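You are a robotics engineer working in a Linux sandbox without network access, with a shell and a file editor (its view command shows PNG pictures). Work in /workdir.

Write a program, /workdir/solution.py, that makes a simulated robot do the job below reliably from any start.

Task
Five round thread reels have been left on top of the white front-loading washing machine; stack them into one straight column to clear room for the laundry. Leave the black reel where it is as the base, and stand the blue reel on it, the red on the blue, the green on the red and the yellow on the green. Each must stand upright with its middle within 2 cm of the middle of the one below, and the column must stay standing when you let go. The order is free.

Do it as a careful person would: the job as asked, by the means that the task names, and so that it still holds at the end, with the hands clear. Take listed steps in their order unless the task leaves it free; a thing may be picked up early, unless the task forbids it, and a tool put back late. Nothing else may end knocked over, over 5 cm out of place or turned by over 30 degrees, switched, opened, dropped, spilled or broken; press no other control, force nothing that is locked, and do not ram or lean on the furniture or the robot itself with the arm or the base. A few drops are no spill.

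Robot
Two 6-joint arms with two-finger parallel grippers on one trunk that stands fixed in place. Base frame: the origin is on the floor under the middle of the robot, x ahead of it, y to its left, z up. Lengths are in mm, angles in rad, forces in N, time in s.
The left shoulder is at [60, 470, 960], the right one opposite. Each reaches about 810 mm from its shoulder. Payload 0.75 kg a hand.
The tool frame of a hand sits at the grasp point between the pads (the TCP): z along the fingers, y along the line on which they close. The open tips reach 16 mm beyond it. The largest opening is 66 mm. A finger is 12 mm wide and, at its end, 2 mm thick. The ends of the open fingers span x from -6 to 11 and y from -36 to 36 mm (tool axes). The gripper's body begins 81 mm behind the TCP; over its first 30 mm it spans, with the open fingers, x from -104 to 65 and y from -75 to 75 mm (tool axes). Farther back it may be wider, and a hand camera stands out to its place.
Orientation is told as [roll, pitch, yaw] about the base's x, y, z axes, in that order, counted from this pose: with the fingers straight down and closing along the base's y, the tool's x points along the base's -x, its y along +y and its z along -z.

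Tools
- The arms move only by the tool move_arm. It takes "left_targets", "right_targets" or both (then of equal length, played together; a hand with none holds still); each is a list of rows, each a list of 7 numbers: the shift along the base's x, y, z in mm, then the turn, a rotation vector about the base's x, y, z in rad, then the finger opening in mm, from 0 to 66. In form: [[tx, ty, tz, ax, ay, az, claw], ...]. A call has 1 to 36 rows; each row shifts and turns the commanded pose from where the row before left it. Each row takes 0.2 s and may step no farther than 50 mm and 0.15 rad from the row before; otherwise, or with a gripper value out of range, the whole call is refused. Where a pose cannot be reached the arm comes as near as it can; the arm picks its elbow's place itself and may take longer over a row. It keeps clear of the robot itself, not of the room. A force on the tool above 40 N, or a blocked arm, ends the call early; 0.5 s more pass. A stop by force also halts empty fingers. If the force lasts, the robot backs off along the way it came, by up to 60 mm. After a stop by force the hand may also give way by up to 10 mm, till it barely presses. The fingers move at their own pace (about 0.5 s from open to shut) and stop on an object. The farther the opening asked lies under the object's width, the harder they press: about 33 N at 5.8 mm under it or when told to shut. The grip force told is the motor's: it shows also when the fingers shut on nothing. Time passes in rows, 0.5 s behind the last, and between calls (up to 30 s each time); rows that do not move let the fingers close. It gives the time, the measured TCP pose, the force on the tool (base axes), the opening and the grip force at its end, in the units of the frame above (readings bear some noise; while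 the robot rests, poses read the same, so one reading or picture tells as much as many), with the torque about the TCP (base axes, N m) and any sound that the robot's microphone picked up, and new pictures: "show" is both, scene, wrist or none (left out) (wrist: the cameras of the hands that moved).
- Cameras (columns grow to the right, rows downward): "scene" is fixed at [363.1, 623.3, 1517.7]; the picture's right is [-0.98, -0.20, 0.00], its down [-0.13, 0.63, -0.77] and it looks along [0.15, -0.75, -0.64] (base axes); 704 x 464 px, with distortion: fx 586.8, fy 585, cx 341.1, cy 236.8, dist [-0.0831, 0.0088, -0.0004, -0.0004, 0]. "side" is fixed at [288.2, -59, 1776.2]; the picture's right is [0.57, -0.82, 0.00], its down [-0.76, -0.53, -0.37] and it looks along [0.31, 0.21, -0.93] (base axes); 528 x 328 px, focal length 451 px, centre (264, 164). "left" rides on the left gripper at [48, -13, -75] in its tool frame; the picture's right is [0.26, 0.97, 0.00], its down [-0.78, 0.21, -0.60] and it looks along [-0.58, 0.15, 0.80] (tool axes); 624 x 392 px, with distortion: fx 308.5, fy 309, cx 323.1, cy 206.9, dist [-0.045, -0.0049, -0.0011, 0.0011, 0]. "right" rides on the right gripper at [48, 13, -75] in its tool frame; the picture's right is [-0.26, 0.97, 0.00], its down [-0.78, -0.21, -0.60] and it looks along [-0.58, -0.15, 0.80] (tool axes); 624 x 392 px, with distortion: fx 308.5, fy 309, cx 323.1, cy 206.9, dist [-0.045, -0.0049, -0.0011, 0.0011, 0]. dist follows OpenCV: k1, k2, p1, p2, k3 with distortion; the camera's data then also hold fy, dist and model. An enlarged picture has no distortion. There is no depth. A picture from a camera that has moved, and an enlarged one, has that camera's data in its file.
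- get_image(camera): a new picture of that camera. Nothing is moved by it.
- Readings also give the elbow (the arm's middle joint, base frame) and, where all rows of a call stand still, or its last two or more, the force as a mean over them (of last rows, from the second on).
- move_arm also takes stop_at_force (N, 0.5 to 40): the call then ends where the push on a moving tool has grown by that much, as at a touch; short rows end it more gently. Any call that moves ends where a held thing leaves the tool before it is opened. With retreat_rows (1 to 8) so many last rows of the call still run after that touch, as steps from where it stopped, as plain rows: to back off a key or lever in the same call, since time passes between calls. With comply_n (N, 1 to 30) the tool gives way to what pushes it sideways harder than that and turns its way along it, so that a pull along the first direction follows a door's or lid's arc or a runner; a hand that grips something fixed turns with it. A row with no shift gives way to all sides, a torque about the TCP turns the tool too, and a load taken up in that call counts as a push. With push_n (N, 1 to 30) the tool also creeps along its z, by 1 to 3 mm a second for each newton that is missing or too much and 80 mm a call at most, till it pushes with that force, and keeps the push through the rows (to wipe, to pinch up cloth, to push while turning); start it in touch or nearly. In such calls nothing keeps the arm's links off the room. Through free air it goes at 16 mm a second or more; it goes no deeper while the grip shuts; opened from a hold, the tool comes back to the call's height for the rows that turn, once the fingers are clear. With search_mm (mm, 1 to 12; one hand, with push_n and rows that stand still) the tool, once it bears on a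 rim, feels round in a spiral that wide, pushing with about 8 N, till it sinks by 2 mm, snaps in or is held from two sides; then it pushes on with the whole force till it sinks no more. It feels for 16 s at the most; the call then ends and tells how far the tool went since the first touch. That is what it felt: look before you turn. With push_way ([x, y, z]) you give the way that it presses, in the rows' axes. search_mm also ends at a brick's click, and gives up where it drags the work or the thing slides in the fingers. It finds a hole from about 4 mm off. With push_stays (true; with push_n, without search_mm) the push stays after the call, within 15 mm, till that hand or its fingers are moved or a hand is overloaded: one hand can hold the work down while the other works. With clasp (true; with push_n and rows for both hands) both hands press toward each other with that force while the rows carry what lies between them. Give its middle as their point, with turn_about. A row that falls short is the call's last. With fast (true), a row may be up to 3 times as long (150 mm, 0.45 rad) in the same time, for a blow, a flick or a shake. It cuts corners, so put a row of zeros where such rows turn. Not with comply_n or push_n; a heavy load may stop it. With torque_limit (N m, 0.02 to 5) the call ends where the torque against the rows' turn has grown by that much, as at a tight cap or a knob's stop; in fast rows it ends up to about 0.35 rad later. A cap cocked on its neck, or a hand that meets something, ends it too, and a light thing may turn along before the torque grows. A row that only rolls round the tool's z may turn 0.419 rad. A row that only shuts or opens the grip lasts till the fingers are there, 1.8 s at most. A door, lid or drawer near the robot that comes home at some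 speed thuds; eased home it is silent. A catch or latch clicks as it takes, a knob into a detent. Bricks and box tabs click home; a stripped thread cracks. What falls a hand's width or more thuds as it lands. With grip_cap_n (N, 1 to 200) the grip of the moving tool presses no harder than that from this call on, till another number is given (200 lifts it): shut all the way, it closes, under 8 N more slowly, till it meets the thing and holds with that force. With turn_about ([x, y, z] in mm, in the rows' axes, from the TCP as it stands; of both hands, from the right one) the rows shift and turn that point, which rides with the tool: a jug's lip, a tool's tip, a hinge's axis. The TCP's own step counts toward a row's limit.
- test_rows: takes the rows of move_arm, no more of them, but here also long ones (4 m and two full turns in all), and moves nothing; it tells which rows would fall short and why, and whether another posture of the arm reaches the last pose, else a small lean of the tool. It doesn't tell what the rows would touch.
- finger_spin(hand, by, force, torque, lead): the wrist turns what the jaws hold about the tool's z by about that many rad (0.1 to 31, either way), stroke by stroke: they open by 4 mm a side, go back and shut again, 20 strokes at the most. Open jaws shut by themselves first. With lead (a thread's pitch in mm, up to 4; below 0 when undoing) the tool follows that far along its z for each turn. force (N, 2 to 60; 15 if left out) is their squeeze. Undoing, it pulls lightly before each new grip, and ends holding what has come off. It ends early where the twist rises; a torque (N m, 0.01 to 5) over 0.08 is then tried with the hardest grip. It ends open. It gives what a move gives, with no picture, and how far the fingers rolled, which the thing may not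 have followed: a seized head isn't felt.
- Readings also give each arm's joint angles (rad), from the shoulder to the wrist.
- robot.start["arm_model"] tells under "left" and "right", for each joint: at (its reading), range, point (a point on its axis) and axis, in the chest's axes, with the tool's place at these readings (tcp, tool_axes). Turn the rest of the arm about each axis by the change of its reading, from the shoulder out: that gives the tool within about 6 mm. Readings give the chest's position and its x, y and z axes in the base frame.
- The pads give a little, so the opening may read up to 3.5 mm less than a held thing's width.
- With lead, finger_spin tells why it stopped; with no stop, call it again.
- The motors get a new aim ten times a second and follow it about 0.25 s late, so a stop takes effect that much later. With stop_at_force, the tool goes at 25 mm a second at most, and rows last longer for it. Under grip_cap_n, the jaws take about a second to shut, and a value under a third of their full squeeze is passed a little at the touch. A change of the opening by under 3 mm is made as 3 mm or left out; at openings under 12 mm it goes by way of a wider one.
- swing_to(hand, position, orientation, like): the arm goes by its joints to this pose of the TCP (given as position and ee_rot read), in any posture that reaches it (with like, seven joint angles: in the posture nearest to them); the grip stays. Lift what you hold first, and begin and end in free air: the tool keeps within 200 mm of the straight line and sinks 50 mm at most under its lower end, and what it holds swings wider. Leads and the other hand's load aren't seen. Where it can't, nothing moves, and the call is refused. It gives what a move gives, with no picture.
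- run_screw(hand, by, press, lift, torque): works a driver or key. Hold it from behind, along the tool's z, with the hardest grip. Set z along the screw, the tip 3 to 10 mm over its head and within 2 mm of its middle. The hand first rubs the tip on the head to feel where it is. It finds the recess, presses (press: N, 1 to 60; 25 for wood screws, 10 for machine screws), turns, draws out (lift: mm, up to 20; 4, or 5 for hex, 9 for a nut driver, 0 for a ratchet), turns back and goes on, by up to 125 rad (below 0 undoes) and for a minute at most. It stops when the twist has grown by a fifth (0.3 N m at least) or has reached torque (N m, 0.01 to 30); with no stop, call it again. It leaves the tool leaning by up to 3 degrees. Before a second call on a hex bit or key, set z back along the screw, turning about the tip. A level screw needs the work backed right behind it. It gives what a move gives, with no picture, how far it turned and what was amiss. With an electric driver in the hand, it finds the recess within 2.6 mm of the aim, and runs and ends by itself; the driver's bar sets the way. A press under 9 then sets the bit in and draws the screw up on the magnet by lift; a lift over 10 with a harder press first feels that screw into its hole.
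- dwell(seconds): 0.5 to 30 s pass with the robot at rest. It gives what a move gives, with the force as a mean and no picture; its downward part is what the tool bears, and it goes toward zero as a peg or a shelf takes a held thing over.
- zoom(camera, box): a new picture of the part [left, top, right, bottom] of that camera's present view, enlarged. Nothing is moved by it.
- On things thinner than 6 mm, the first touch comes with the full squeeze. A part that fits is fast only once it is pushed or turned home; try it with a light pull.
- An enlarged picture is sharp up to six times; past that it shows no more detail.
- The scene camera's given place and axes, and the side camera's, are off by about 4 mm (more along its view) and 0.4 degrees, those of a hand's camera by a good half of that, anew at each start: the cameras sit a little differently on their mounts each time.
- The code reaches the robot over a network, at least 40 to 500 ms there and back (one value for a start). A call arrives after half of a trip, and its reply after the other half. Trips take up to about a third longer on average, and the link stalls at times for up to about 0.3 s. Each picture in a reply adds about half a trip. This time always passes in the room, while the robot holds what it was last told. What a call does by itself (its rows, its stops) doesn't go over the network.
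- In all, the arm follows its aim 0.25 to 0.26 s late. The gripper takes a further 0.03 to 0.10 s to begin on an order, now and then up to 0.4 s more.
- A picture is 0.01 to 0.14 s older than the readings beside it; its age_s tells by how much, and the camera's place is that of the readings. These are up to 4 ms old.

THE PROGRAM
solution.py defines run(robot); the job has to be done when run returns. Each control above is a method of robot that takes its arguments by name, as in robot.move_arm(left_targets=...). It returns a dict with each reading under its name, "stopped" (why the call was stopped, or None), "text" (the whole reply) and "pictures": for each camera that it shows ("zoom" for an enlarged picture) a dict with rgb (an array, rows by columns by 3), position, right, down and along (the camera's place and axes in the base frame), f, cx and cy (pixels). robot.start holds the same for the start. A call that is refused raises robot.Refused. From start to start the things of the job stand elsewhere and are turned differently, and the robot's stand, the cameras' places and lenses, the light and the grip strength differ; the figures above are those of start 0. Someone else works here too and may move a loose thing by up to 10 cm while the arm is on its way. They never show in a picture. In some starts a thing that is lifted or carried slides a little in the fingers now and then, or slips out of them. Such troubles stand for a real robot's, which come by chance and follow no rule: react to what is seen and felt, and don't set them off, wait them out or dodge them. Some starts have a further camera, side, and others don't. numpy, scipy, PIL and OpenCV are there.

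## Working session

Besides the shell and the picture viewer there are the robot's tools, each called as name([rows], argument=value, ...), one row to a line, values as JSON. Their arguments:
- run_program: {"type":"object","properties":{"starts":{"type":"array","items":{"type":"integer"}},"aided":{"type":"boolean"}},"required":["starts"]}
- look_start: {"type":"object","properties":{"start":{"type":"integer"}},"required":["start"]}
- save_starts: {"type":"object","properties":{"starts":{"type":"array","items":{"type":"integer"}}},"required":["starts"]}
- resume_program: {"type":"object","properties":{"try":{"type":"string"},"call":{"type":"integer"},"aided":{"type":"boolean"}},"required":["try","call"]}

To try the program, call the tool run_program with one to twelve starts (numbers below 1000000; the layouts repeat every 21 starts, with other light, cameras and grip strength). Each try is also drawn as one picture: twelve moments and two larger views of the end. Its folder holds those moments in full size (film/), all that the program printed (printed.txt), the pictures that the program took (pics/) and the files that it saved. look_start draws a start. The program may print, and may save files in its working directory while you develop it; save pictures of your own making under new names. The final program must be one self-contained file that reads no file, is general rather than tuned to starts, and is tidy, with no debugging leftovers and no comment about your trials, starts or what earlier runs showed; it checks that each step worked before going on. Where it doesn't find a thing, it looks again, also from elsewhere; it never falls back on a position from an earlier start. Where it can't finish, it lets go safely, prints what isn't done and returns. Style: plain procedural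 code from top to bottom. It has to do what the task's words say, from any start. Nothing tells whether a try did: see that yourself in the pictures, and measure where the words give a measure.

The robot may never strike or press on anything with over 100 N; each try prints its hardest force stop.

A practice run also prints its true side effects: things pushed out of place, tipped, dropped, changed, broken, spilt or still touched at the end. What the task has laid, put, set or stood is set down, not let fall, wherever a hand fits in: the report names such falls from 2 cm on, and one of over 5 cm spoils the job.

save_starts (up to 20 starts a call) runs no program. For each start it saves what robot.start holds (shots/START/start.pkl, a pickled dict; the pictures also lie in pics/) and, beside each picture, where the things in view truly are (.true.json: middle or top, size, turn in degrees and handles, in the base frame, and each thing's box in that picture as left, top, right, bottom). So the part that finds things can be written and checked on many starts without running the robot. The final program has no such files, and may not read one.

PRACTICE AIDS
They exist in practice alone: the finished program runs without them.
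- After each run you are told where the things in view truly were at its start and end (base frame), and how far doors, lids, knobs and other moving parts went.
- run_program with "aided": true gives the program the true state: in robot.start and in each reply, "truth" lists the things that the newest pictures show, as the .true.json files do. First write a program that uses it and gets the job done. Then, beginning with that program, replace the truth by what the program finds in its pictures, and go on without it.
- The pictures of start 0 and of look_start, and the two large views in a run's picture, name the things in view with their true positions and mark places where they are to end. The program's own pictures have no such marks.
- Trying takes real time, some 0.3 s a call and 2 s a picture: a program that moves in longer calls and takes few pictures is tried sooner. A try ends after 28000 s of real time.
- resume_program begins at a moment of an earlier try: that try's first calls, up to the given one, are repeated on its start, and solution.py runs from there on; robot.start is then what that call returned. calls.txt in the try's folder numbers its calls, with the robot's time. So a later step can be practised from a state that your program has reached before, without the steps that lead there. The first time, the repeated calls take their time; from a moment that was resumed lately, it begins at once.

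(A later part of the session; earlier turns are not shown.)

```bash
cd /workdir && cat src/5_job.py
```

```text
# ---------------------------------------------------------------- finding things

def search(picture, room, colour):
    """The likeliest places (centre, axis) of a reel in a picture, standing at any level or lying."""
    if room["top"] is None:
        found = reel_candidates(picture, colour, np.arange(*SPACE_Z, 40), [UP], 3)
    else:
        found = (reel_candidates(picture, colour, room["top"] + HEIGHT * (np.arange(5) + 0.5), [UP], 3)
                 + reel_candidates(picture, colour, [room["top"] + FLANGE],
                                   [heading(angle) for angle in np.arange(12) * np.pi / 12], 3))
    return [(centre, axis) for _, centre, axis in sorted(found, key=lambda candidate: -candidate[0])[:4]]


def confirm(picture, room, colour, centre, axis):
    """The reel's centre and axis if its outline fits there, at a height where a reel can rest; else None."""
    mask, eye = colour_mask(picture, colour), picture["position"]
    centres = eye + np.outer(np.linspace(0.85, 1.15, 11), centre - eye)
    centres = (centres[:, None] + grid((-3, 0, 3), (-3, 0, 3)) @ [picture["right"], picture["down"]]).reshape(-1, 3)
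    centre = centres[match_reels(picture, mask, centres, axis).argmax()]
    centre, axis, quality, _ = fit_reel(picture, mask, centre, axis, centre, 60, 0.03 if axis[2] else 0.15)
    if quality < 0.45:
        return None
    if is_upright((centre, axis)):
        axis = UP
    if room["top"] is None:
        return centre, axis
    if is_upright((centre, axis)):
        height = room["top"] + HEIGHT * (np.clip(np.floor((centre[2] - room["top"]) / HEIGHT), 0, 4) + 0.5)
    else:
        height, axis = room["top"] + FLANGE, unit(axis * [1, 1, 0])
    if abs(height - centre[2]) > 35:
        return None
    return at_height(picture, centre, height), axis


def missing_reels(room):
    held = [arm["held"]["colour"] for arm in room["arms"] if arm["held"]]
    return [colour for colour in ORDER if colour not in held and colour not in room["reels"]]


def is_hidden(picture, point, things, radius):
    """Whether one of the things (points with this radius) lies between the camera and the point."""
    sight_line, offsets = unit(point - picture["position"]), np.reshape(things, (-1, 3)) - point
    return ((np.linalg.norm(np.cross(offsets, sight_line), axis=1) < radius) & (offsets @ sight_line < -FLANGE)).any()


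def close_up(robot, room, camera, point):
    """An enlarged picture of what a fixed camera sees round the point."""
    picture = room["pictures"][camera]
    size = np.array(picture["rgb"].shape[1::-1])
    corner = np.clip(project(picture, point) - size / 10, 0, size - size / 5)
    return robot.zoom(camera=camera, box=[int(value) for value in (*corner, *(corner + size / 5))])["pictures"]["zoom"]


def find_from_fixed(robot, room, camera):
    """Find the missing reels in a fixed camera's picture, and measure each in an enlarged one."""
    picture = room["pictures"][camera] = robot.get_image(camera=camera)["pictures"][camera]
    for colour in missing_reels(room):
        for centre, axis in search(picture, room, colour):
            reel = confirm(close_up(robot, room, camera, centre), room, colour, centre, axis)
            if reel:
                room["reels"][colour] = reel
                break


def find_from_hand(robot, room, arm):
    """Find the missing reels in a hand's picture, taking its bearings from a known reel."""
    picture = hand_picture(robot, arm)
    if any(register(arm, picture, colour, reel, 45) for colour, reel in room["reels"].items()
           if in_view(picture["rgb"], project(picture, reel[0]), 40)):
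        picture = hand_picture(robot, arm)
    for colour in missing_reels(room):
        for centre, axis in search(picture, room, colour):
            reel = confirm(picture, room, colour, centre, axis)
            if reel:
                room["reels"][colour] = reel
                break


def find_from_elsewhere(robot, room):
    """Look for the missing reels with the free hands, from where they are and then from other places."""
    for y, arm in itertools.product((None, 0, 200, -200), room["arms"]):
        if arm["held"] or not missing_reels(room):
            continue
        if y is not None:
            point = np.array([np.mean(SPACE_X), y, room["top"]])
            way = heading(bearing(arm, point))
            position = arm["shoulder"] + np.clip((point - arm["shoulder"]) @ way - 230, 330, 450) * way
            position[2] = room["top"] + 210
            slope = np.arctan2(210, np.linalg.norm((point - position)[:2]) + 80)
            travel(robot, room, arm, (position, grip_turn(UP, way, slope + 0.25)))
        find_from_hand(robot, room, arm)
        park(robot, room, arm)


def measure_top(robot, room):
    """Find the height of the machine's top, and a part of it that is safe to use, from the reels on it."""
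    for camera in room["cameras"]:
        if len(room["reels"]) < 3:
            find_from_fixed(robot, room, camera)
    for arm in room["arms"]:
        if not room["reels"]:
            find_from_hand(robot, room, arm)
    if not room["reels"]:
        raise Setback("no reel is seen")
    centres = np.array([centre for centre, _ in room["reels"].values()])
    room["top"] = np.median(centres[centres[:, 2] < centres[:, 2].min() + 35, 2]) - HEIGHT / 2
    room["ground"] = Delaunay((centres[:, None, :2] + grid((-5, 5), (-5, 5))).reshape(-1, 2))
    room["reels"] = {}


def survey(robot, room):
    """Find all reels that are not in a hand, and the cork. A reel that others hide keeps its last place."""
    if room["top"] is None:
        measure_top(robot, room)
    last_seen, room["reels"], room["pictures"] = room["reels"], {}, {}
    for camera in room["cameras"]:
        if missing_reels(room):
            find_from_fixed(robot, room, camera)
            seen = [centre for centre, _ in room["reels"].values()]
            for colour in missing_reels(room):
                if colour in last_seen and is_hidden(room["pictures"][camera], last_seen[colour][0], seen, 40):
                    room["reels"][colour] = last_seen[colour]
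    if missing_reels(room):
        print("looking with the hands for:", ", ".join(missing_reels(room)))
        find_from_elsewhere(robot, room)
    find_cork(robot, room, room["pictures"]["scene"])
    if "black" in room["reels"] and is_upright(room["reels"]["black"]):
        room["base"] = room["reels"]["black"][0]


def find_cork(robot, room, scene):
    """Note where the cork stands; where only another camera shows it, it gets a wider margin."""
    others = [room["reels"]["yellow"][0]] if "yellow" in room["reels"] else []
    cork = cork_in(scene, room["top"], others)
    if cork is not None:
        room["corks"] = [(cork, CORK_RADIUS + 4)]
    if room["corks"] is None:
        views = [([robot.get_image(camera=camera)["pictures"][camera] for camera in room["cameras"][1:]], 15),
                 ([hand_picture(robot, arm) for arm in room["arms"]], 30)]
        for pictures, margin in views:
            corks = [cork_in(picture, room["top"], others) for picture in pictures]
            room["corks"] = room["corks"] or [(cork, CORK_RADIUS + margin) for cork in corks if cork is not None]


def check_unmoved(robot, room, arm):
    """See that the fixed camera does not show the bare top where it showed a reel before."""
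    picture = robot.get_image(camera="scene")["pictures"]["scene"]
    find_cork(robot, room, picture)
    whitened = colour_mask(picture, "white") - colour_mask(room["pictures"]["scene"], "white")
    position, turn = hand_pose(arm)
    elbow = elbow_at(arm, arm["joints"])
    links = np.vstack([position + hand_shape(arm["grip"]) @ turn.T, np.linspace(arm["shoulder"], elbow, 12),
                       np.linspace(elbow, position - arm["hand"] * turn[:, 2], 12)])
    for colour, (centre, axis) in room["reels"].items():
        middle = project(picture, (3 * centre + reel_shape(centre, axis)) / 4)
        if look_up(whitened, middle).mean() > 0.6 and not is_hidden(picture, centre, links, 70):
            arm["shift"] = np.zeros(3)
            raise Setback(f"the {colour} reel has been moved")


def register(arm, picture, colour, reel, reach):
    """Find a reel of known place in the hand's picture, within reach of where the hand expects it,
    and correct the hand's place and tilt by it."""
    centre, axis = reel
    mask, steps = colour_mask(picture, colour), np.linspace(-reach, reach, 2 * int(reach / 2.2) + 1)
    offsets = grid(steps, steps, np.linspace(-reach, reach, 7))
    sight_line = unit(centre - picture["position"])
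    sideways = unit(np.cross(axis, sight_line))
    centres = centre + offsets @ [sideways, np.cross(sight_line, sideways), sight_line]
    scores = match_reels(picture, mask, centres, axis) - 0.08 * np.linalg.norm(offsets, axis=1) / reach
    seen, seen_axis, quality, _ = fit_reel(picture, mask, centres[scores.argmax()], axis, centre, reach / 3, reach / 650)
    if quality < 0.35 or np.linalg.norm(seen - centre) > 1.5 * reach:
        return False
    correction, position = turn_between(seen_axis, axis), hand_pose(arm)[0]
    arm["tilt"] = correction @ arm["tilt"]
    arm["shift"] = arm["shift"] + centre - position - correction @ (seen - position)
    return True


def find_again(room, arm, picture, colour, reach):
    """Register the hand by a reel; if that is not there, forget its place and the hand's corrections."""
    if not register(arm, picture, colour, room["reels"][colour], reach):
        del room["reels"][colour]
        arm["shift"], arm["tilt"] = np.zeros(3), np.eye(3)
        raise Setback(f"the {colour} reel is not where it was")


def measure_held(arm, picture):
    """Measure how the reel sits in the fingers; where it no longer fits, seek where it has slid or turned to."""
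    held, (position, turn) = arm["held"], hand_pose(arm)
    mask, centre = colour_mask(picture, held["colour"]), position + turn @ held["centre"]
    fits = [fit_reel(picture, mask, centre, turn @ held["axis"], centre, 6, 0.04)]
    if fits[0][2] < 0.62:
        offsets, options = grid(np.arange(-20, 21, 2), (-3, 0, 3), np.arange(-20, 21, 2)), []
        centres = centre + offsets @ turn.T
        for angle in np.linspace(-0.6, 0.6, 9):
            axis = turn @ rotation([0, angle, 0]) @ held["axis"]
            scores = match_reels(picture, mask, centres, axis) - 0.003 * np.linalg.norm(offsets, axis=1)
            options.append((scores.max() - 0.1 * abs(angle), centres[scores.argmax()], axis))
        _, centre, axis = max(options, key=lambda option: option[0])
        fits.append(fit_reel(picture, mask, centre, axis, centre, 10, 0.2))
    centre, axis, quality, _ = fits[-1] if fits[-1][2] > fits[0][2] + 0.06 else fits[0]
    if quality < 0.35:
        raise Setback(f"the {held['colour']} reel is not seen in the fingers")
    held["centre"], held["axis"] = turn.T @ (centre - position), turn.T @ axis


def register_by_scene(robot, room, arm):
    """Correct the hand's place, but not its height, by where the scene camera sees the held reel.
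    The black fingers may hide a part of it."""
    held, (position, turn) = arm["held"], hand_pose(arm)
    centre, axis = position + turn @ held["centre"], turn @ held["axis"]
    picture = close_up(robot, room, "scene", centre)
    mask, steps = colour_mask(picture, held["colour"]), np.arange(-20, 21)
    centres = centre + grid(steps, steps) @ [picture["right"], picture["down"]]
    scores = match_reels(picture, np.maximum(mask, colour_mask(picture, "black") / 2), centres, axis)
    start = centres[(scores - 0.002 * np.linalg.norm(centres - centre, axis=1)).argmax()]
    seen, _, quality, _ = fit_reel(picture, mask, start, axis, start, 2, 0.02)
    if quality > 0.4:
        arm["shift"] = arm["shift"] + at_height(picture, seen, centre[2]) - centre


# ---------------------------------------------------------------- handling reels

def park(robot, room, arm):
    """Bring an arm back to where it started, out of the fixed camera's view of the reels."""
    if arm["away"]:
        arm["grip"] = arm["grip"] if arm["held"] else OPEN_WIDE
        travel(robot, room, arm, in_room(arm, arm["home"]))
        swing_home(robot, arm)
        arm["away"] = False


def withdraw(robot, room, arm):
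    """Lift the hand off whatever stands between its fingers and park it, going on after a stop."""
    for _ in range(3):
        try:
            if arm["away"] and gaps_along(room, arm, [arm["joints"]])[0] < 40:
                move(robot, arm, [raised_pose(arm, *RETREAT)], pace=10.0)
            park(robot, room, arm)
        except (Setback, robot.Refused) as setback:
            print(setback)


def pick(robot, room, arm, colour, poses):
    """Close in on the reel under the eye of the hand's camera, grip it and lift it."""
    reel = room["reels"][colour]
    opening = arm["grip"] = OPEN_TO_PICK if is_upright(reel) else OPEN_LOW
    travel(robot, room, arm, poses[0])
    find_again(room, arm, hand_picture(robot, arm), colour, 45)
    for pose, reach in zip(poses[:-1], (14, 12, 8)):
        settle(robot, arm, pose, 3.0)
        find_again(room, arm, hand_picture(robot, arm), colour, reach)
        if reach > 8:
            check_unmoved(robot, room, arm)
    for _ in range(3):
        settle(robot, arm, poses[-1], 1.5)
        find_again(room, arm, hand_picture(robot, arm), colour, 6)
        miss = poses[-1][1].T @ (hand_pose(arm)[0] - poses[-1][0])
        if abs(miss[1]) < 2 and np.linalg.norm(miss) < 4:
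            break
    position, turn = hand_pose(arm)
    set_grip(robot, arm, 2 * FLANGE + 6)
    set_grip(robot, arm, 0)
    if not 1.5 * THREAD < arm["opening"] < 2 * FLANGE + 4:
        set_grip(robot, arm, opening)
        raise Setback(f"the fingers did not close on the {colour} reel")
    axis = turn.T @ reel[1]
    arm["held"] = {"colour": colour, "centre": turn.T @ (reel[0] - position), "axis": -np.sign(axis[0]) * axis,
                   "tries": 0}
    del room["reels"][colour]
    move(robot, arm, [raised_pose(arm, 25), (poses[1][0] + 35 * UP, turn)], pace=8.0)
    measure_held(arm, hand_picture(robot, arm))


def foot_offset(arm, target):
    """How far the held reel's foot is beside its place, and its rim's lowest point above it."""
    position, turn = hand_pose(arm)
    axis = turn @ arm["held"]["axis"]
    offset = position + turn @ arm["held"]["centre"] - HEIGHT / 2 * axis - (target - HEIGHT / 2 * UP)
    return np.hypot(*offset[:2]), offset[2] - FLANGE * np.hypot(*axis[:2])


def let_go(robot, room, arm, place):
    colour, arm["held"] = arm["held"]["colour"], None
    room["reels"][colour] = (place, UP)
    set_grip(robot, arm, 2 * FLANGE + 4)
    set_grip(robot, arm, OPEN_WIDE if place[2] > room["top"] + HEIGHT else OPEN_TO_PICK)
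    if arm["opening"] < OPEN_TO_PICK - 6:
        raise Setback("the fingers did not open")


def lower(robot, arm, distance):
    """Lower the hand gently, and tell whether it sank."""
    position, turn = hand_pose(arm)
    move(robot, arm, [(position - distance * UP, turn)], pace=1.5)
    return position[2] - hand_pose(arm)[0][2] > 0.8


def measure_both(robot, room, arm, base, reach):
    """Measure the held reel and the base reel in one picture. From close by the base may be out of view."""
    picture, reel = hand_picture(robot, arm), room["reels"][base]
    measure_held(arm, picture)
    shown = in_view(picture["rgb"], project(picture, outline(picture["position"], *reel, 0)[0]), 3).mean()
    if reach > HOVER or shown > 0.42:
        find_again(room, arm, picture, base, reach)
        return True
    return shown > 0.28 and register(arm, picture, base, reel, reach)


def stack(robot, room, arm, base, way):
    """Stand the held reel on the base reel, a little toward the column's axis, measuring one against the other.
    Where the hand's camera loses sight of the base, the scene camera takes over, and the touch tells the height."""
    held, below = arm["held"], room["reels"][base][0]
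    target = below + HEIGHT * UP + (room["base"] - below) * [0.4, 0.4, 0]
    travel(robot, room, arm, place_poses(arm, held, target, way)[0])
    measure_both(robot, room, arm, base, 40)
    for step, reach in ((1, 18), (2, 10)):
        way = leaning_way(arm, held, target, way)
        settle(robot, arm, place_poses(arm, held, target, way)[step], 3.0)
        measure_both(robot, room, arm, base, reach)
        check_unmoved(robot, room, arm)
    way = leaning_way(arm, held, target, way)
    for pose in place_poses(arm, held, target, way)[3:]:
        settle(robot, arm, pose, 2.0)
    stalls = 0
    for allowed in np.linspace(3.5, 7, 16):
        seen = measure_both(robot, room, arm, base, 7)
        gap = foot_offset(arm, target)[1]
        touches = (seen and gap < (2.5 if stalls else 0.7)) or (stalls >= 2 and gap < 8)
        if not seen:
            arm["shift"] = arm["shift"] - touches * gap * UP
            register_by_scene(robot, room, arm)
        beside, gap = foot_offset(arm, target)
        if touches and beside < allowed:
            let_go(robot, room, arm, target)
            return
        if gap < -9:
            break
        if beside > (allowed - 1 if gap > 4.5 else allowed):
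            if gap < 4.5:
                move(robot, arm, [raised_pose(arm, HOVER + 2)], pace=4.0)
            settle(robot, arm, place_pose(held, target, way, HOVER), 1.2)
            stalls = 0
        else:
            stalls = 0 if lower(robot, arm, max(gap - (3 if seen else 5), 2.5)) else stalls + 1
    raise Setback(f"the {held['colour']} reel could not be lined up with the {base} one")


def set_down(robot, room, arm, spot, way):
    """Stand the held reel on the top, lowering it till the hand sinks no more."""
    held = arm["held"]
    travel(robot, room, arm, place_pose(held, spot, way, 70, 25))
    for lift in (24, 12):
        measure_held(arm, hand_picture(robot, arm))
        settle(robot, arm, place_pose(held, spot, way, lift), 2.0)
    stalls = 0
    for _ in range(18):
        stalls = 0 if lower(robot, arm, 2.5) else stalls + 1
        if stalls == 2:
            let_go(robot, room, arm, spot)
            return
    raise Setback("the top was not felt under the reel")


def column_height(room):
    """How many reels, from the black one up, stand as they should. One well off the middle is to be
    set again, unless it already bears another."""
    centres = [room["reels"][colour][0] for colour in itertools.takewhile(
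        lambda colour: colour in room["reels"] and is_upright(room["reels"][colour]), ORDER)]
    offsets = []
    for level, centre in enumerate(centres):
        offset = np.linalg.norm((centre - centres[max(level - 1, 0)])[:2])
        if offset > 19 or abs(centre[2] - room["top"] - HEIGHT * (level + 0.5)) > HEIGHT / 2:
            break
        offsets.append(offset)
    return len(offsets) - bool(offsets and offsets[-1] > 11)


def stand_aside(robot, room, arm, spots):
    """Stand the held reel on the first of these spots that the hand reaches, or on another free one."""
    for spot in spots + free_spots(room, arm["held"]["colour"]):
        rating, way = best_place(room, arm, arm["held"], spot)
        if rating > -np.inf:
            set_down(robot, room, arm, spot, way)
            return
    raise Setback(f"there is no place to stand the {arm['held']['colour']} reel")


def bring_next(robot, room, level):
    """Stack the next reel, or stand a reel where it can be taken better. A reel still in a hand comes first.
    A grasp or a way to the column is listed as failed till it has worked."""
    colour, arm, spot = ORDER[level], next((arm for arm in room["arms"] if arm["held"]), None), None
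    if arm is None:
        if colour not in room["reels"] or room["base"] is None:
            raise Setback(f"the {colour} reel is not found")
        _, poses, arm, taken, spot = plan_next(room, level)
        arm["failed"].append(poses[-1])
        pick(robot, room, arm, taken, poses)
        arm["failed"].pop()
    held = arm["held"]
    held["tries"] += 1
    if spot is None and held["colour"] == colour == "black":
        spot = room["base"]
    if spot is None and held["colour"] == colour and held["tries"] <= 3:
        target = place_in_column(room, level)
        rating, way = best_place(room, arm, held, target)
        if rating > -np.inf:
            arm["failed"].append(place_pose(held, target, way, HOVER))
            stack(robot, room, arm, ORDER[level - 1], way)
            arm["failed"].pop()
            return
    stand_aside(robot, room, arm, [] if spot is None else [spot])


def run(robot):
    arms = [new_arm(robot.start, name) for name in ("left", "right")]
    room = {"arms": arms, "cameras": [name for name in ("scene", "side") if name in robot.start["pictures"]],
            "pictures": {}, "top": None, "ground": None, "base": None, "reels": {}, "corks": None}
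    level = 0
    for rounds_left in range(ROUNDS, -1, -1):
        try:
            if rounds_left == ROUNDS:
                for arm in arms:
                    swing_home(robot, arm)
            survey(robot, room)
            level = column_height(room)
            if level == len(ORDER):
                print("done: the five reels stand in one column")
                return
            if rounds_left:
                bring_next(robot, room, level)
            for arm in arms:
                if arm["held"] and not rounds_left:
                    stand_aside(robot, room, arm, [])
        except (Setback, robot.Refused) as setback:
            print(setback)
        for arm in arms:
            withdraw(robot, room, arm)
    print("not done; these reels are not in the column:", ", ".join(ORDER[level:]))
```

```bash
cd /workdir && cat src/debug.py && ls runs/013_start20 && grep -n "" runs/013_start20/log.txt | sed -n '1,400p' | cut -c1-220 | tail -150
```

```text
# ======== DEBUG
import time as _time, traceback as _tb
np.set_printoptions(suppress=True, precision=1, linewidth=200)
import builtins as _b
_OUT=open('log.txt','w')
def print(*a,**k):
    _b.print(*a,file=_OUT,flush=True)
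    if not str(a[0]).startswith((' ','SURVEY','PLAN')): _b.print(*[str(x)[:600] for x in a])
_TILES=[]; _N=[0]; _LABEL=['']
def _wrap(name):
    def deco(f):
        old=globals()[name]
        globals()[name]=lambda *a,**k: f(old,*a,**k)
    return deco
@_wrap('fit_reel')
def _(old,picture,mask,start,axis,*a):
    r=old(picture,mask,start,axis,*a)
    im=np.ascontiguousarray(picture['rgb'][:,:,::-1]).copy()
    px=project(picture,outline(picture['position'],r[0],r[1],0.1)[0])
    for p in px[::2]: cv2.circle(im,(int(round(p[0])),int(round(p[1]))),1,(255,0,255),-1)
    c=np.clip(px.mean(0),[110,110],np.array(im.shape[1::-1])-110).astype(int)
    im=cv2.resize(im[c[1]-110:c[1]+110,c[0]-110:c[0]+110],(176,176),interpolation=cv2.INTER_AREA)
    cv2.putText(im,'%d q%.2f v%.2f'%(len(_TILES),r[2],r[3]),(2,170),0,0.45,(0,255,255),1)
    _TILES.append(im); _LABEL[0]='#%d q%.2f v%.2f'%(len(_TILES)-1,r[2],r[3])
    return r
@_wrap('confirm')
def _(old,picture,room,colour,c,a):
    r=old(picture,room,colour,c,a)
    if r is None or room['top'] is None: print('   confirm',colour,_LABEL[0],c,None if r is None else r[0])
    return r
@_wrap('survey')
def _(old,robot,room):
    old(robot,room); print('SURVEY top %.1f'%(room['top'] or 0),{k:(v[0].round(1).tolist()+([] if v[1][2] else v[1].round(2).tolist())) for k,v in room['reels'].items()},[(c.round().tolist(),r) for c,r in room['corks'] or ()])
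@_wrap('register')
def _(old,arm,picture,colour,reel,reach):
    s,t=arm['shift'],arm['tilt']; r=old(arm,picture,colour,reel,reach)
    print('   reg',colour,reach,r,_LABEL[0],'dshift',arm['shift']-s,'shift',arm['shift'],'tilt',np.degrees(Rotation.from_matrix(arm['tilt']).as_rotvec()))
    return r
@_wrap('measure_held')
def _(old,arm,picture):
    try: old(arm,picture)
    finally:
        h=arm['held']; print('   held',_LABEL[0],h['centre'],'pitch %.1f roll %.1f'%(np.degrees(np.arcsin(-h['axis'][2])),np.degrees(h['axis'][1])),'open',arm['opening'])
@_wrap('move')
def _(old,robot,arm,poses,pace=14.0):
    p0=hand_pose(arm)[0]; old(robot,arm,poses,pace); p,R=hand_pose(arm)
    print('      move',arm['name'][0],len(poses),'by',poses[-1][0]-p0,'err',p-poses[-1][0],np.degrees(Rotation.from_matrix(R@poses[-1][1].T).as_rotvec()),'lag',((joints_for(arm,arm['aim'])-arm['joints'])*1e3).round(),'q',np.array2string(arm['joints'][1:],precision=2),'F %.0f'%np.linalg.norm(_LAST[0][arm['name']+'_ft_force']),'t',_LAST[0]['t'])
@_wrap('foot_offset')
def _(old,arm,target):
    r=old(arm,target); _FOOT[0]^=1
    if not _FOOT[0]: print('   FOOT beside %.1f gap %.1f lean %.1f'%(*r,np.degrees(np.arccos((hand_pose(arm)[1]@arm['held']['axis'])[2]))))
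    return r
_FOOT=[0]
@_wrap('register_by_scene')
def _(old,robot,room,arm):
    s=arm['shift']; p,R=hand_pose(arm); h=arm['held']; old(robot,room,arm); print('   SCENE',h['colour'],_LABEL[0],'dshift',arm['shift']-s,'at',list(map(float,np.r_[p+R@h['centre'],R@h['axis']].round(3))))
@_wrap('measure_both')
def _(old,robot,room,arm,base,reach):
    r=old(robot,room,arm,base,reach)
    if r and reach==7 and _CHECK[0]<2:
        _CHECK[0]+=1; s=arm['shift']; print('   (check only)'); register_by_scene(robot,room,arm); arm['shift']=s
    if reach>7: _CHECK[0]=0
    return r
_CHECK=[0]
@_wrap('plan_next')
def _(old,room,level):
    t=_time.process_time(); plan=old(room,level); r,poses,arm,colour,spot=plan; z=poses[-1][1][:,2]
    print('PLAN',colour,arm['name'],'pitch %.0f swing %.0f'%(np.degrees(np.arcsin(-z[2])),np.degrees(np.arctan2(z[1],z[0])-bearing(arm,poses[-1][0]))),'direct' if spot is None else 'RELAY %s'%spot,'rate %.1f'%r,'cpu %.1f'%(_time.process_time()-t))
    return plan
@_wrap('best_place')
def _(old,room,arm,held,target):
    r=old(room,arm,held,target)
    if 'tries' in held: print('   place way: rate %.1f'%r[0], 'none' if r[1] is None else 'swing %.0f lean %.0f'%(np.degrees(np.arctan2(r[1][1],r[1][0])-bearing(arm,target)),np.degrees(np.arcsin(r[1][2]))))
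    return r
_LOG=[]; _LAST=[None]
@_wrap('send')
def _(old,robot,arm,rows):
    b=arm['joints']
    try: old(robot,arm,rows)
    finally:
        r=_LAST[0]; n=arm['name']
        _LOG.append(np.r_[n=='left',r['t'],len(rows),joints_for(arm,arm['aim']),arm['joints'],b,r[n+'_joint angles'],r[n+'_ft_force'],arm['way'],bool(r['stopped'])])
class _Robot:
    def __init__(s,r): s._r=r; s.start=r.start; s.Refused=r.Refused
    def __getattr__(s,n):
        def call(**k):
            r=getattr(s._r,n)(**k); _N[0]+=1
            if n=='move_arm': _LAST[0]=r
            odd=[l for l in r['text'].split('\n') if not l.startswith(('t:','left_','right_','chest','stops so far','stopped in')) and 'times; it has' not in l and 'joints allow a turn' not in l]
            if n in ('move_arm','swing_to') and (r['stopped'] or odd): print('!!! call',_N[0],'t',r.get('t'),r['stopped'],odd)
            return r
        return call
@_wrap('run')
def _(old,robot):
    try: old(_Robot(robot))
    except Exception: print('CRASH',_tb.format_exc())
    finally:
        np.save('log.npy',np.array(_LOG))
        T=_TILES+[np.zeros((176,176,3),np.uint8)]*(-len(_TILES)%60)
        for b in range(0,len(T),60):
            cv2.imwrite('fits%d.jpg'%(b//60),np.vstack([np.hstack(T[b+i:b+i+10]) for i in range(0,60,10)]))
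calls.txt
film
film.png
fits0.jpg
fits1.jpg
fits2.jpg
fits3.jpg
fits4.jpg
fits5.jpg
fits6.jpg
log.npy
log.txt
pics
printed.txt
solution.py
251:   FOOT beside 1.5 gap 8.3 lean 4.1
252:      move r 1 by [ 0.   0.  -5.3] err [-0.4  0.   1.2] [-0.1  0.   0. ] lag [ -1.  22.   4.  -2. -12.   2.] q [ 0.6   0.58 -0.13  0.51  0.04] F 15 t 654.9
253:   held #116 q0.78 v1.00 [-0.3 -1.8 -1.4] pitch 29.2 roll 0.1 open 30.0
254:   reg red 7 True #117 q0.89 v0.40 dshift [ 0.6  0.1 -0.1] shift [ 2.5 -3.1 11.4] tilt [5.7 1.5 0.1]
255:   FOOT beside 1.2 gap 3.8 lean 3.4
256:      move r 1 by [ 0.   0.  -2.5] err [ 0.  -0.1  0.4] [0. 0. 0.] lag [ 0. 23.  1. -3. -7.  2.] q [ 0.6   0.59 -0.13  0.5   0.05] F 16 t 658.4
257:   held #118 q0.76 v1.00 [-0.4 -1.6 -1. ] pitch 29.6 roll 0.2 open 30.0
258:   reg red 7 True #119 q0.90 v0.42 dshift [ 0.2 -0.  -0.1] shift [ 2.6 -3.2 11.3] tilt [5.6 1.6 0. ]
259:   FOOT beside 1.7 gap 1.5 lean 3.7
260:      move r 1 by [ 0.   0.  -2.5] err [0.3 0.5 0.8] [ 0.2 -0.3  0.1] lag [ 0. 23.  0. -5.  0.  5.] q [ 0.6   0.6  -0.13  0.49  0.04] F 21 t 661.8
261:   held #120 q0.79 v1.00 [-0.4 -1.5 -1.2] pitch 29.8 roll 0.3 open 30.0
262:   reg red 7 True #121 q0.90 v0.44 dshift [-0.5 -0.3  0.4] shift [ 2.1 -3.5 11.7] tilt [5.6 1.8 0. ]
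263:   FOOT beside 1.6 gap 0.1 lean 4.0
264:      move r 1 by [-38.5 -28.6  80. ] err [ 0.3  1.7 -9.6] [-0.4  0.7  0.4] lag [ -0.  33.  -6. -12.  -3.   9.] q [ 0.82  0.76 -0.1   0.57  0.02] F 23 t 672.4
265:      move r 1 by [-323.2  -11.2  -26.2] err [ 1.7 -0.1 -3.5] [ 0.1  0.  -0.1] lag [  4.  22. -13.  -0.   8.   1.] q [ 1.    0.8  -0.    1.78  1.06] F 21 t 677.8
266:SURVEY top 858.4 {'black': [643.6, -36.2, 885.9], 'blue': [647.7, -35.8, 940.9], 'red': [648.0, -35.7, 995.9], 'green': [650.0, -35.5, 1050.9], 'yellow': [690.7, -86.7, 885.9]} [([531.0, -153.0, 873.0], 18.0)]
267:PLAN yellow right pitch 30 swing 20 direct rate -1.0 cpu 4.6
268:      move r 1 by [ 342.2  -91.8 -103.6] err [-0.4 -0.3 -0.8] [-0.   0.1 -0.1] lag [-1.  5. -3.  3. -4. -3.] q [ 0.74  0.88  0.31  0.81 -0.64] F 5 t 695.3
269:   reg yellow 45 True #127 q0.80 v1.00 dshift [ 6.  -1.3 -3.5] shift [ 8.1 -4.8  8.2] tilt [ 3.8  2.2 -0. ]
270:      move r 1 by [-5.6  1.6  4.3] err [-0.3 -0.4 -7.9] [-0.5  0.7  0.2] lag [  0.  35.   0.   6. -10.  -3.] q [ 0.76  0.93  0.35  0.78 -0.67] F 21 t 699.1
271:      move r 1 by [0.3 0.4 7.9] err [-0.4 -0.4 -8. ] [-0.4  0.8 -0.1] lag [-0. 33. -7.  3. -2. -5.] q [ 0.76  0.93  0.36  0.77 -0.67] F 15 t 701.3
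272:      move r 1 by [0.4 0.4 8. ] err [ 0.1 -0.3 -6.4] [-0.3  0.6  0.1] lag [ 0. 50. -7.  4. -5. -2.] q [ 0.76  0.93  0.36  0.78 -0.67] F 13 t 703.1
273:      move r 1 by [-0.1  0.3  6.4] err [ 0.3  0.3 -2.6] [-0.   0.1  0. ] lag [ 0. 28. -0. -2. -4.  2.] q [ 0.77  0.93  0.36  0.77 -0.67] F 3 t 705.1
274:   reg yellow 14 True #128 q0.78 v1.00 dshift [ 0.6  0.1 -0.6] shift [ 8.7 -4.7  7.6] tilt [ 3.9  2.4 -0. ]
275:      move r 1 by [ 28.1  35.8 -60.3] err [ 0.3 -0.6  0.6] [-0.2 -0.   0. ] lag [  0.   5.   2.  17.  -6. -12.] q [ 0.63  1.05  1.14  0.39 -1.43] F 6 t 711.9
276:   reg yellow 12 True #129 q0.90 v1.00 dshift [-2.9  0.6  1.4] shift [ 5.8 -4.1  9. ] tilt [ 4.1  3.  -0. ]
277:      move r 1 by [ 24.2  27.  -22.1] err [-0.3 -1.7 -2.5] [-0.1  0.2 -0.3] lag [  1.   5. -14.  -6.   1.   6.] q [ 0.47  0.83  1.01  0.39 -1.28] F 10 t 720.9
278:   reg yellow 8 True #130 q0.89 v1.00 dshift [-0.4  3.   0.6] shift [ 5.4 -1.1  9.6] tilt [ 4.   3.2 -0. ]
279:      move r 1 by [ 14.3  15.6 -10.5] err [ 0.1 -1.8 -2.8] [-0.2  0.2 -0.1] lag [ 2.  7. -9. -0. -4.  3.] q [ 0.36  0.67  0.89  0.42 -1.16] F 8 t 727.8
280:      move r 1 by [-0.1  1.8  2.8] err [-0.7 -1.9 -3.9] [-0.4  0.3  0.1] lag [  3.  41. -14.   2.  -0.   2.] q [ 0.36  0.67  0.89  0.42 -1.15] F 9 t 729.3
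281:      move r 1 by [0.7 1.9 3.9] err [-0.4 -1.1 -2.3] [-0.4  0.3  0. ] lag [  4.  42. -14.  19. -10. -12.] q [ 0.36  0.66  0.88  0.42 -1.14] F 6 t 731.0
282:      move r 1 by [0.4 1.1 2.3] err [-1.1 -0.6 -3.4] [-0.   0.2 -0.1] lag [ -0.  22. -16. -13.   5.  13.] q [ 0.36  0.68  0.91  0.41 -1.17] F 6 t 733.2
283:   reg yellow 6 True #131 q0.91 v1.00 dshift [-1.4  0.8  0.4] shift [ 4.1 -0.2 10. ] tilt [ 3.6  3.4 -0.1]
284:      move r 1 by [ 2.4 -0.2  3. ] err [-2.2 -0.3 -5.7] [-0.5  0.3  0.2] lag [ -2.   7. -15.   2.  -3.   5.] q [ 0.36  0.67  0.92  0.42 -1.18] F 19 t 736.1
285:      move r 1 by [2.2 0.3 5.7] err [-2.3 -0.4 -5.6] [-0.5  0.5  0.4] lag [ -2.  42. -15.   5.  -3.   2.] q [ 0.36  0.67  0.91  0.42 -1.18] F 5 t 737.7
286:      move r 1 by [2.3 0.4 5.6] err [-0.6 -0.5 -3.6] [-0.2  0.1 -0. ] lag [ -0.  44. -21.  -4.  -2.  11.] q [ 0.36  0.67  0.92  0.41 -1.18] F 10 t 739.2
287:      move r 1 by [0.6 0.5 3.6] err [0.1 0.7 0.5] [ 0.3  0.2 -0.2] lag [ -1.  45. -19.  -5.   2.   7.] q [ 0.36  0.66  0.92  0.42 -1.17] F 8 t 740.7
288:   reg yellow 6 True #132 q0.76 v1.00 dshift [-0.5 -0.5 -0.5] shift [ 3.5 -0.7  9.5] tilt [ 3.5  3.6 -0.1]
289:      move r 2 by [-35.1 -45.   64.1] err [-1.2 -0.3 -9.8] [-0.5  0.7 -0.2] lag [-2. 33. -8.  3.  3. -2.] q [ 0.65  1.02  1.05  0.42 -1.33] F 17 t 757.7
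290:   held #133 q0.75 v1.00 [ 3.9 -1.6  0.6] pitch 29.9 roll 0.1 open 29.8
291:   place way: rate 6.5 swing -10 lean 10
292:      move r 2 by [-160.8  126.5  214. ] err [-0.3 -1.4 -2.6] [-0.1  0.4  0.2] lag [  3.  -1. -21.  -8.  -0.   3.] q [ 0.83  0.55 -0.49  1.08  0.51] F 13 t 770.5
293:   held #134 q0.78 v1.00 [ 4.9 -0.9  2.2] pitch 29.0 roll 0.4 open 29.8
294:   reg green 40 True #135 q0.85 v1.00 dshift [ -5.8 -10.9  -3. ] shift [ -2.3 -11.6   6.5] tilt [4.9 0.7 0.1]
295:      move r 1 by [ 80.6  11.7 -49. ] err [-1.4  0.9 -2.2] [0.1 0.3 0.2] lag [-3.  5. -6. -4. -3. -2.] q [ 0.77  0.84 -1.04  0.47  1.05] F 7 t 776.1
296:   held #136 q0.75 v1.00 [ 3.8 -1.9  1.1] pitch 28.3 roll 0.4 open 29.8
297:   reg green 18 True #137 q0.69 v1.00 dshift [1.3 6.5 1.3] shift [-1.  -5.2  7.8] tilt [5.3 0.5 0.1]
298:      move r 1 by [31.6 -4.   2. ] err [-1.1  0.2 -4.1] [ 0.   0.  -0.1] lag [ -2.   2. -24.  23.   4. -28.] q [ 0.68  0.66 -0.84  0.5   0.81] F 9 t 784.1
299:   held #138 q0.78 v1.00 [ 3.4 -1.5  0.8] pitch 28.0 roll 0.4 open 29.8
300:   reg green 10 True #139 q0.77 v0.73 dshift [-0.4 -0.1  1.6] shift [-1.4 -5.3  9.3] tilt [5.5 0.8 0.1]
301:      move r 1 by [ 1.9 -0.4 36.1] err [-1.4  0.8 -1.7] [ 0.   0.1 -0. ] lag [ -3.   3. -14.   7.  -3. -12.] q [ 0.66  0.52 -0.7   0.59  0.65] F 5 t 789.1
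302:      move r 1 by [ 43.3 -35.8  -4.3] err [-0.9  1.4 -1.2] [0.2 0.2 0.1] lag [-2.  7. -4. -3. -4. -3.] q [ 0.62  0.47 -0.54  0.54  0.48] F 9 t 793.0
303:      move r 1 by [  0.9  -1.4 -10.8] err [ 0.3  1.9 -6.9] [-0.3  0.2  0.1] lag [-2. 31. -6.  8.  1. -7.] q [ 0.62  0.54 -0.6   0.49  0.54] F 28 t 795.4
304:      move r 1 by [-0.3 -1.9  6.9] err [ 0.5  1.1 -6.8] [-0.1  0.4  0.1] lag [ -1.  46. -16.   6.   8.  -9.] q [ 0.63  0.54 -0.6   0.49  0.54] F 25 t 797.0
305:      move r 1 by [-0.5 -1.1  6.8] err [ 0.2 -0.8 -5.5] [-0.5  0.6 -0.3] lag [ -1.  49. -20.  12.  -1. -16.] q [ 0.63  0.53 -0.6   0.51  0.54] F 9 t 798.5
306:      move r 1 by [-0.2  0.8  5.5] err [-0.1  0.8 -1.4] [-0.1  0.2  0.2] lag [ -2.  52. -16.   3.  -9.  -7.] q [ 0.63  0.53 -0.58  0.5   0.52] F 8 t 799.9
307:   held #140 q0.82 v1.00 [ 6.3 -1.5  1.4] pitch 29.6 roll 0.0 open 29.8
308:   reg green 7 True #141 q0.56 v0.12 dshift [ 1.3 -0.5  2.8] shift [-0.1 -5.7 12.2] tilt [5.6 1.  0.1]
309:   (check only)
310:   SCENE yellow #142 q0.72 v1.00 dshift [5.6 0.4 0. ] at [643.28, -38.11, 1115.069, -0.201, -0.11, 0.973]
311:   FOOT beside 1.5 gap 6.3 lean 13.3
312:      move r 1 by [ 0.   0.  -3.3] err [-0.4 -0.6 -0.8] [ 0.   0.2 -0.2] lag [-1. 20. -6.  4. -7. -8.] q [ 0.63  0.55 -0.6   0.49  0.55] F 17 t 804.4
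313:   held #143 q0.83 v1.00 [ 6.2 -1.9  2.5] pitch 30.5 roll 0.2 open 29.8
314:   reg green 7 True #144 q0.79 v0.29 dshift [-0.6 -0.6  0. ] shift [-0.7 -6.3 12.2] tilt [5.5 0.9 0.1]
315:   (check only)
316:   SCENE yellow #145 q0.71 v1.00 dshift [ 6.2 -1.8 -0. ] at [643.357, -39.196, 1110.8, -0.213, -0.112, 0.971]
317:   FOOT beside 1.8 gap 1.9 lean 13.9
318:      move r 1 by [ 0.   0.  -2.5] err [-0.3 -0.9  1.2] [ 0.1  0.1 -0.1] lag [ 0. 19. -4.  0. -6. -4.] q [ 0.64  0.56 -0.61  0.48  0.56] F 18 t 808.9
319:   held #146 q0.85 v1.00 [ 5.9 -1.8  2.6] pitch 30.8 roll 0.2 open 29.8
320:   reg green 7 True #147 q0.79 v0.30 dshift [ 1.1  1.5 -0.1] shift [ 0.5 -4.8 12.1] tilt [5.5 1.1 0. ]
321:   FOOT beside 2.8 gap 0.8 lean 14.1
322:      move r 1 by [ 0.   0.  -2.5] err [-0.4 -0.2  2.2] [ 0.2 -0.2 -0.1] lag [-1. 19. -3.  6. -2. -9.] q [ 0.64  0.58 -0.63  0.47  0.58] F 22 t 812.5
323:   held #148 q0.81 v1.00 [ 5.7 -1.7  2.5] pitch 30.9 roll 0.3 open 29.8
324:   reg green 7 True #149 q0.79 v0.30 dshift [-0.9 -0.5  0.4] shift [-0.4 -5.3 12.5] tilt [5.3 1.2 0. ]
325:   FOOT beside 1.5 gap 1.0 lean 14.4
326:!!! call 365 t 816.3 None ['heard: thud']
327:      move r 1 by [-43.1 -21.1  80. ] err [ 0.6 -0.8 -1.5] [ 0.   0.2 -0.4] lag [ -0.  24.  -1.   6.  -9. -10.] q [ 0.84  0.67 -0.57  0.59  0.51] F 18 t 821.0
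328:      move r 1 by [-318.   -16.1  -99.6] err [-0.1  0.4 -0.5] [ 0.1  0.  -0. ] lag [-0. 23. -2. -1. -3. -1.] q [1.   0.79 0.   1.79 1.07] F 18 t 826.5
329:   confirm green #153 q0.38 v1.00 [897.  -81.  995.9] None
330:   confirm green #154 q0.12 v1.00 [ 327.   261.  1105.9] None
331:   confirm green #155 q0.33 v1.00 [ 894.   -99.  1050.9] None
332:   confirm yellow #156 q0.41 v1.00 [ 534.  -147.   885.9] None
333:   confirm yellow #157 q0.36 v1.00 [ 540.  -165.   874.4] None
334:   confirm yellow #159 q0.16 v1.00 [ 870.   222.  1105.9] None
335:   confirm yellow #160 q0.10 v1.00 [ 525.  -159.   885.9] None
336:   confirm yellow #161 q0.52 v1.00 [897.  312.  940.9] None
337:looking with the hands for: yellow
338:   reg black 45 False #162 q0.25 v1.00 dshift [0. 0. 0.] shift [ -0.7 -14.9  10. ] tilt [ 1.  -1.9  0. ]
339:   reg blue 45 False #163 q0.00 v1.00 dshift [0. 0. 0.] shift [ -0.7 -14.9  10. ] tilt [ 1.  -1.9  0. ]
340:   reg red 45 True #164 q0.91 v1.00 dshift [4.9 8.3 5. ] shift [ 4.3 -6.6 15. ] tilt [ 1.4 -2.3  0.8]
341:SURVEY top 858.4 {'black': [641.4, -38.1, 885.9], 'blue': [688.9, -55.6, 874.4, 0.46, 0.89, -0.0], 'red': [720.4, 16.3, 874.4, 0.78, 0.63, -0.0], 'green': [821.5, 89.1, 874.4, 0.24, 0.97, -0.0], 'yellow': [715.4, 234
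342:no clear grasp reaches the blue reel
343:   confirm green #169 q0.40 v1.00 [897.  -81.  995.9] None
344:   confirm green #170 q0.11 v1.00 [ 327.   261.  1105.9] None
345:   confirm green #171 q0.30 v1.00 [ 894.   -99.  1050.9] None
346:   confirm yellow #172 q0.42 v1.00 [ 534.  -147.   885.9] None
347:   confirm yellow #173 q0.40 v1.00 [ 537.  -165.   874.4] None
348:   confirm yellow #175 q0.19 v1.00 [ 870.   222.  1105.9] None
349:   confirm yellow #176 q0.10 v1.00 [ 522.  -144.   940.9] None
350:   confirm yellow #177 q0.48 v1.00 [897.  312.  940.9] None
351:looking with the hands for: yellow
352:   reg black 45 False #178 q0.25 v1.00 dshift [0. 0. 0.] shift [ 4.3 -6.6 15. ] tilt [ 1.4 -2.3  0.8]
353:   reg blue 45 False #179 q0.00 v1.00 dshift [0. 0. 0.] shift [ 4.3 -6.6 15. ] tilt [ 1.4 -2.3  0.8]
354:   reg red 45 True #180 q0.91 v1.00 dshift [ 0.6 -2.1 -1.8] shift [ 4.8 -8.7 13.2] tilt [ 1.5 -2.5  1. ]
355:SURVEY top 858.4 {'black': [641.4, -38.1, 885.9], 'blue': [688.9, -55.6, 874.4, 0.46, 0.89, -0.0], 'red': [720.4, 16.4, 874.4, 0.78, 0.63, -0.0], 'green': [821.5, 89.1, 874.4, 0.24, 0.97, -0.0], 'yellow': [713.9, 233
356:no clear grasp reaches the blue reel
357:   confirm green #185 q0.35 v1.00 [897.  -81.  995.9] None
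358:   confirm green #186 q0.11 v1.00 [ 327.   261.  1105.9] None
359:   confirm green #187 q0.41 v1.00 [ 894.   -99.  1050.9] None
360:   confirm yellow #188 q0.38 v1.00 [ 534.  -147.   885.9] None
361:   confirm yellow #189 q0.36 v1.00 [ 540.  -165.   874.4] None
362:   confirm yellow #191 q0.17 v1.00 [ 870.   222.  1105.9] None
363:   confirm yellow #192 q0.10 v1.00 [ 522.  -144.   940.9] None
364:   confirm yellow #193 q0.49 v1.00 [897.  309.  940.9] None
365:looking with the hands for: yellow
366:   reg black 45 False #194 q0.25 v1.00 dshift [0. 0. 0.] shift [ 4.8 -8.7 13.2] tilt [ 1.5 -2.5  1. ]
367:   reg blue 45 False #195 q0.00 v1.00 dshift [0. 0. 0.] shift [ 4.8 -8.7 13.2] tilt [ 1.5 -2.5  1. ]
368:   reg red 45 True #196 q0.90 v1.00 dshift [-0.8 -3.1 -1.2] shift [  4.  -11.8  12. ] tilt [ 1.6 -2.6  1.4]
369:SURVEY top 858.4 {'black': [641.4, -38.1, 885.9], 'blue': [688.9, -55.6, 874.4, 0.46, 0.89, -0.0], 'red': [720.5, 16.4, 874.4, 0.78, 0.63, -0.0], 'green': [821.5, 89.1, 874.4, 0.24, 0.97, -0.0], 'yellow': [714.0, 233
370:no clear grasp reaches the blue reel
371:   confirm green #201 q0.39 v1.00 [897.  -81.  995.9] None
372:   confirm green #202 q0.12 v1.00 [ 327.   261.  1105.9] None
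373:   confirm green #203 q0.40 v1.00 [ 894.   -99.  1050.9] None
374:   confirm yellow #204 q0.39 v1.00 [ 534.  -147.   885.9] None
375:   confirm yellow #205 q0.38 v1.00 [ 537.  -165.   874.4] None
376:   confirm yellow #207 q0.15 v1.00 [ 870.   219.  1105.9] None
377:   confirm yellow #208 q0.41 v1.00 [897.  312.  940.9] None
378:   confirm yellow #209 q0.34 v1.00 [753.  327.  874.4] None
379:looking with the hands for: yellow
380:   reg black 45 False #210 q0.25 v1.00 dshift [0. 0. 0.] shift [  4.  -11.8  12. ] tilt [ 1.6 -2.6  1.4]
381:   reg blue 45 False #211 q0.00 v1.00 dshift [0. 0. 0.] shift [  4.  -11.8  12. ] tilt [ 1.6 -2.6  1.4]
382:   reg red 45 True #212 q0.92 v1.00 dshift [-0.2 -1.9 -1.4] shift [  3.8 -13.7  10.6] tilt [ 1.8 -2.8  1.5]
383:SURVEY top 858.4 {'black': [641.4, -38.2, 885.9], 'blue': [688.9, -55.6, 874.4, 0.46, 0.89, -0.0], 'red': [720.4, 16.3, 874.4, 0.78, 0.63, -0.0], 'green': [821.5, 89.1, 874.4, 0.24, 0.97, -0.0], 'yellow': [714.7, 232
384:no clear grasp reaches the blue reel
385:   confirm green #217 q0.35 v1.00 [897.  -81.  995.9] None
386:   confirm green #218 q0.12 v1.00 [ 327.   261.  1105.9] None
387:   confirm green #219 q0.31 v1.00 [ 894.   -99.  1050.9] None
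388:   confirm yellow #220 q0.38 v1.00 [ 534.  -147.   885.9] None
389:   confirm yellow #222 q0.15 v1.00 [ 870.   222.  1105.9] None
390:   confirm yellow #223 q0.10 v1.00 [ 522.  -144.   940.9] None
391:looking with the hands for: yellow
392:   reg black 45 False #224 q0.25 v1.00 dshift [0. 0. 0.] shift [  3.8 -13.7  10.6] tilt [ 1.8 -2.8  1.5]
393:   reg blue 45 False #225 q0.00 v1.00 dshift [0. 0. 0.] shift [  3.8 -13.7  10.6] tilt [ 1.8 -2.8  1.5]
394:   reg red 45 True #226 q0.90 v1.00 dshift [-0.  -1.6 -0.2] shift [  3.7 -15.3  10.4] tilt [ 1.8 -2.8  1.7]
395:SURVEY top 858.4 {'black': [641.4, -38.1, 885.9], 'blue': [688.9, -55.6, 874.4, 0.46, 0.89, -0.0], 'red': [720.4, 16.4, 874.4, 0.78, 0.63, -0.0], 'green': [821.5, 89.1, 874.4, 0.24, 0.97, -0.0], 'yellow': [711.9, 232
396:no clear grasp reaches the blue reel
397:   confirm green #231 q0.34 v1.00 [897.  -81.  995.9] None
398:   confirm green #232 q0.14 v1.00 [ 327.   261.  1105.9] None
399:   confirm green #233 q0.39 v1.00 [ 894.   -99.  1050.9] None
400:   confirm yellow #234 q0.39 v1.00 [ 534.  -147.   885.9] None
```

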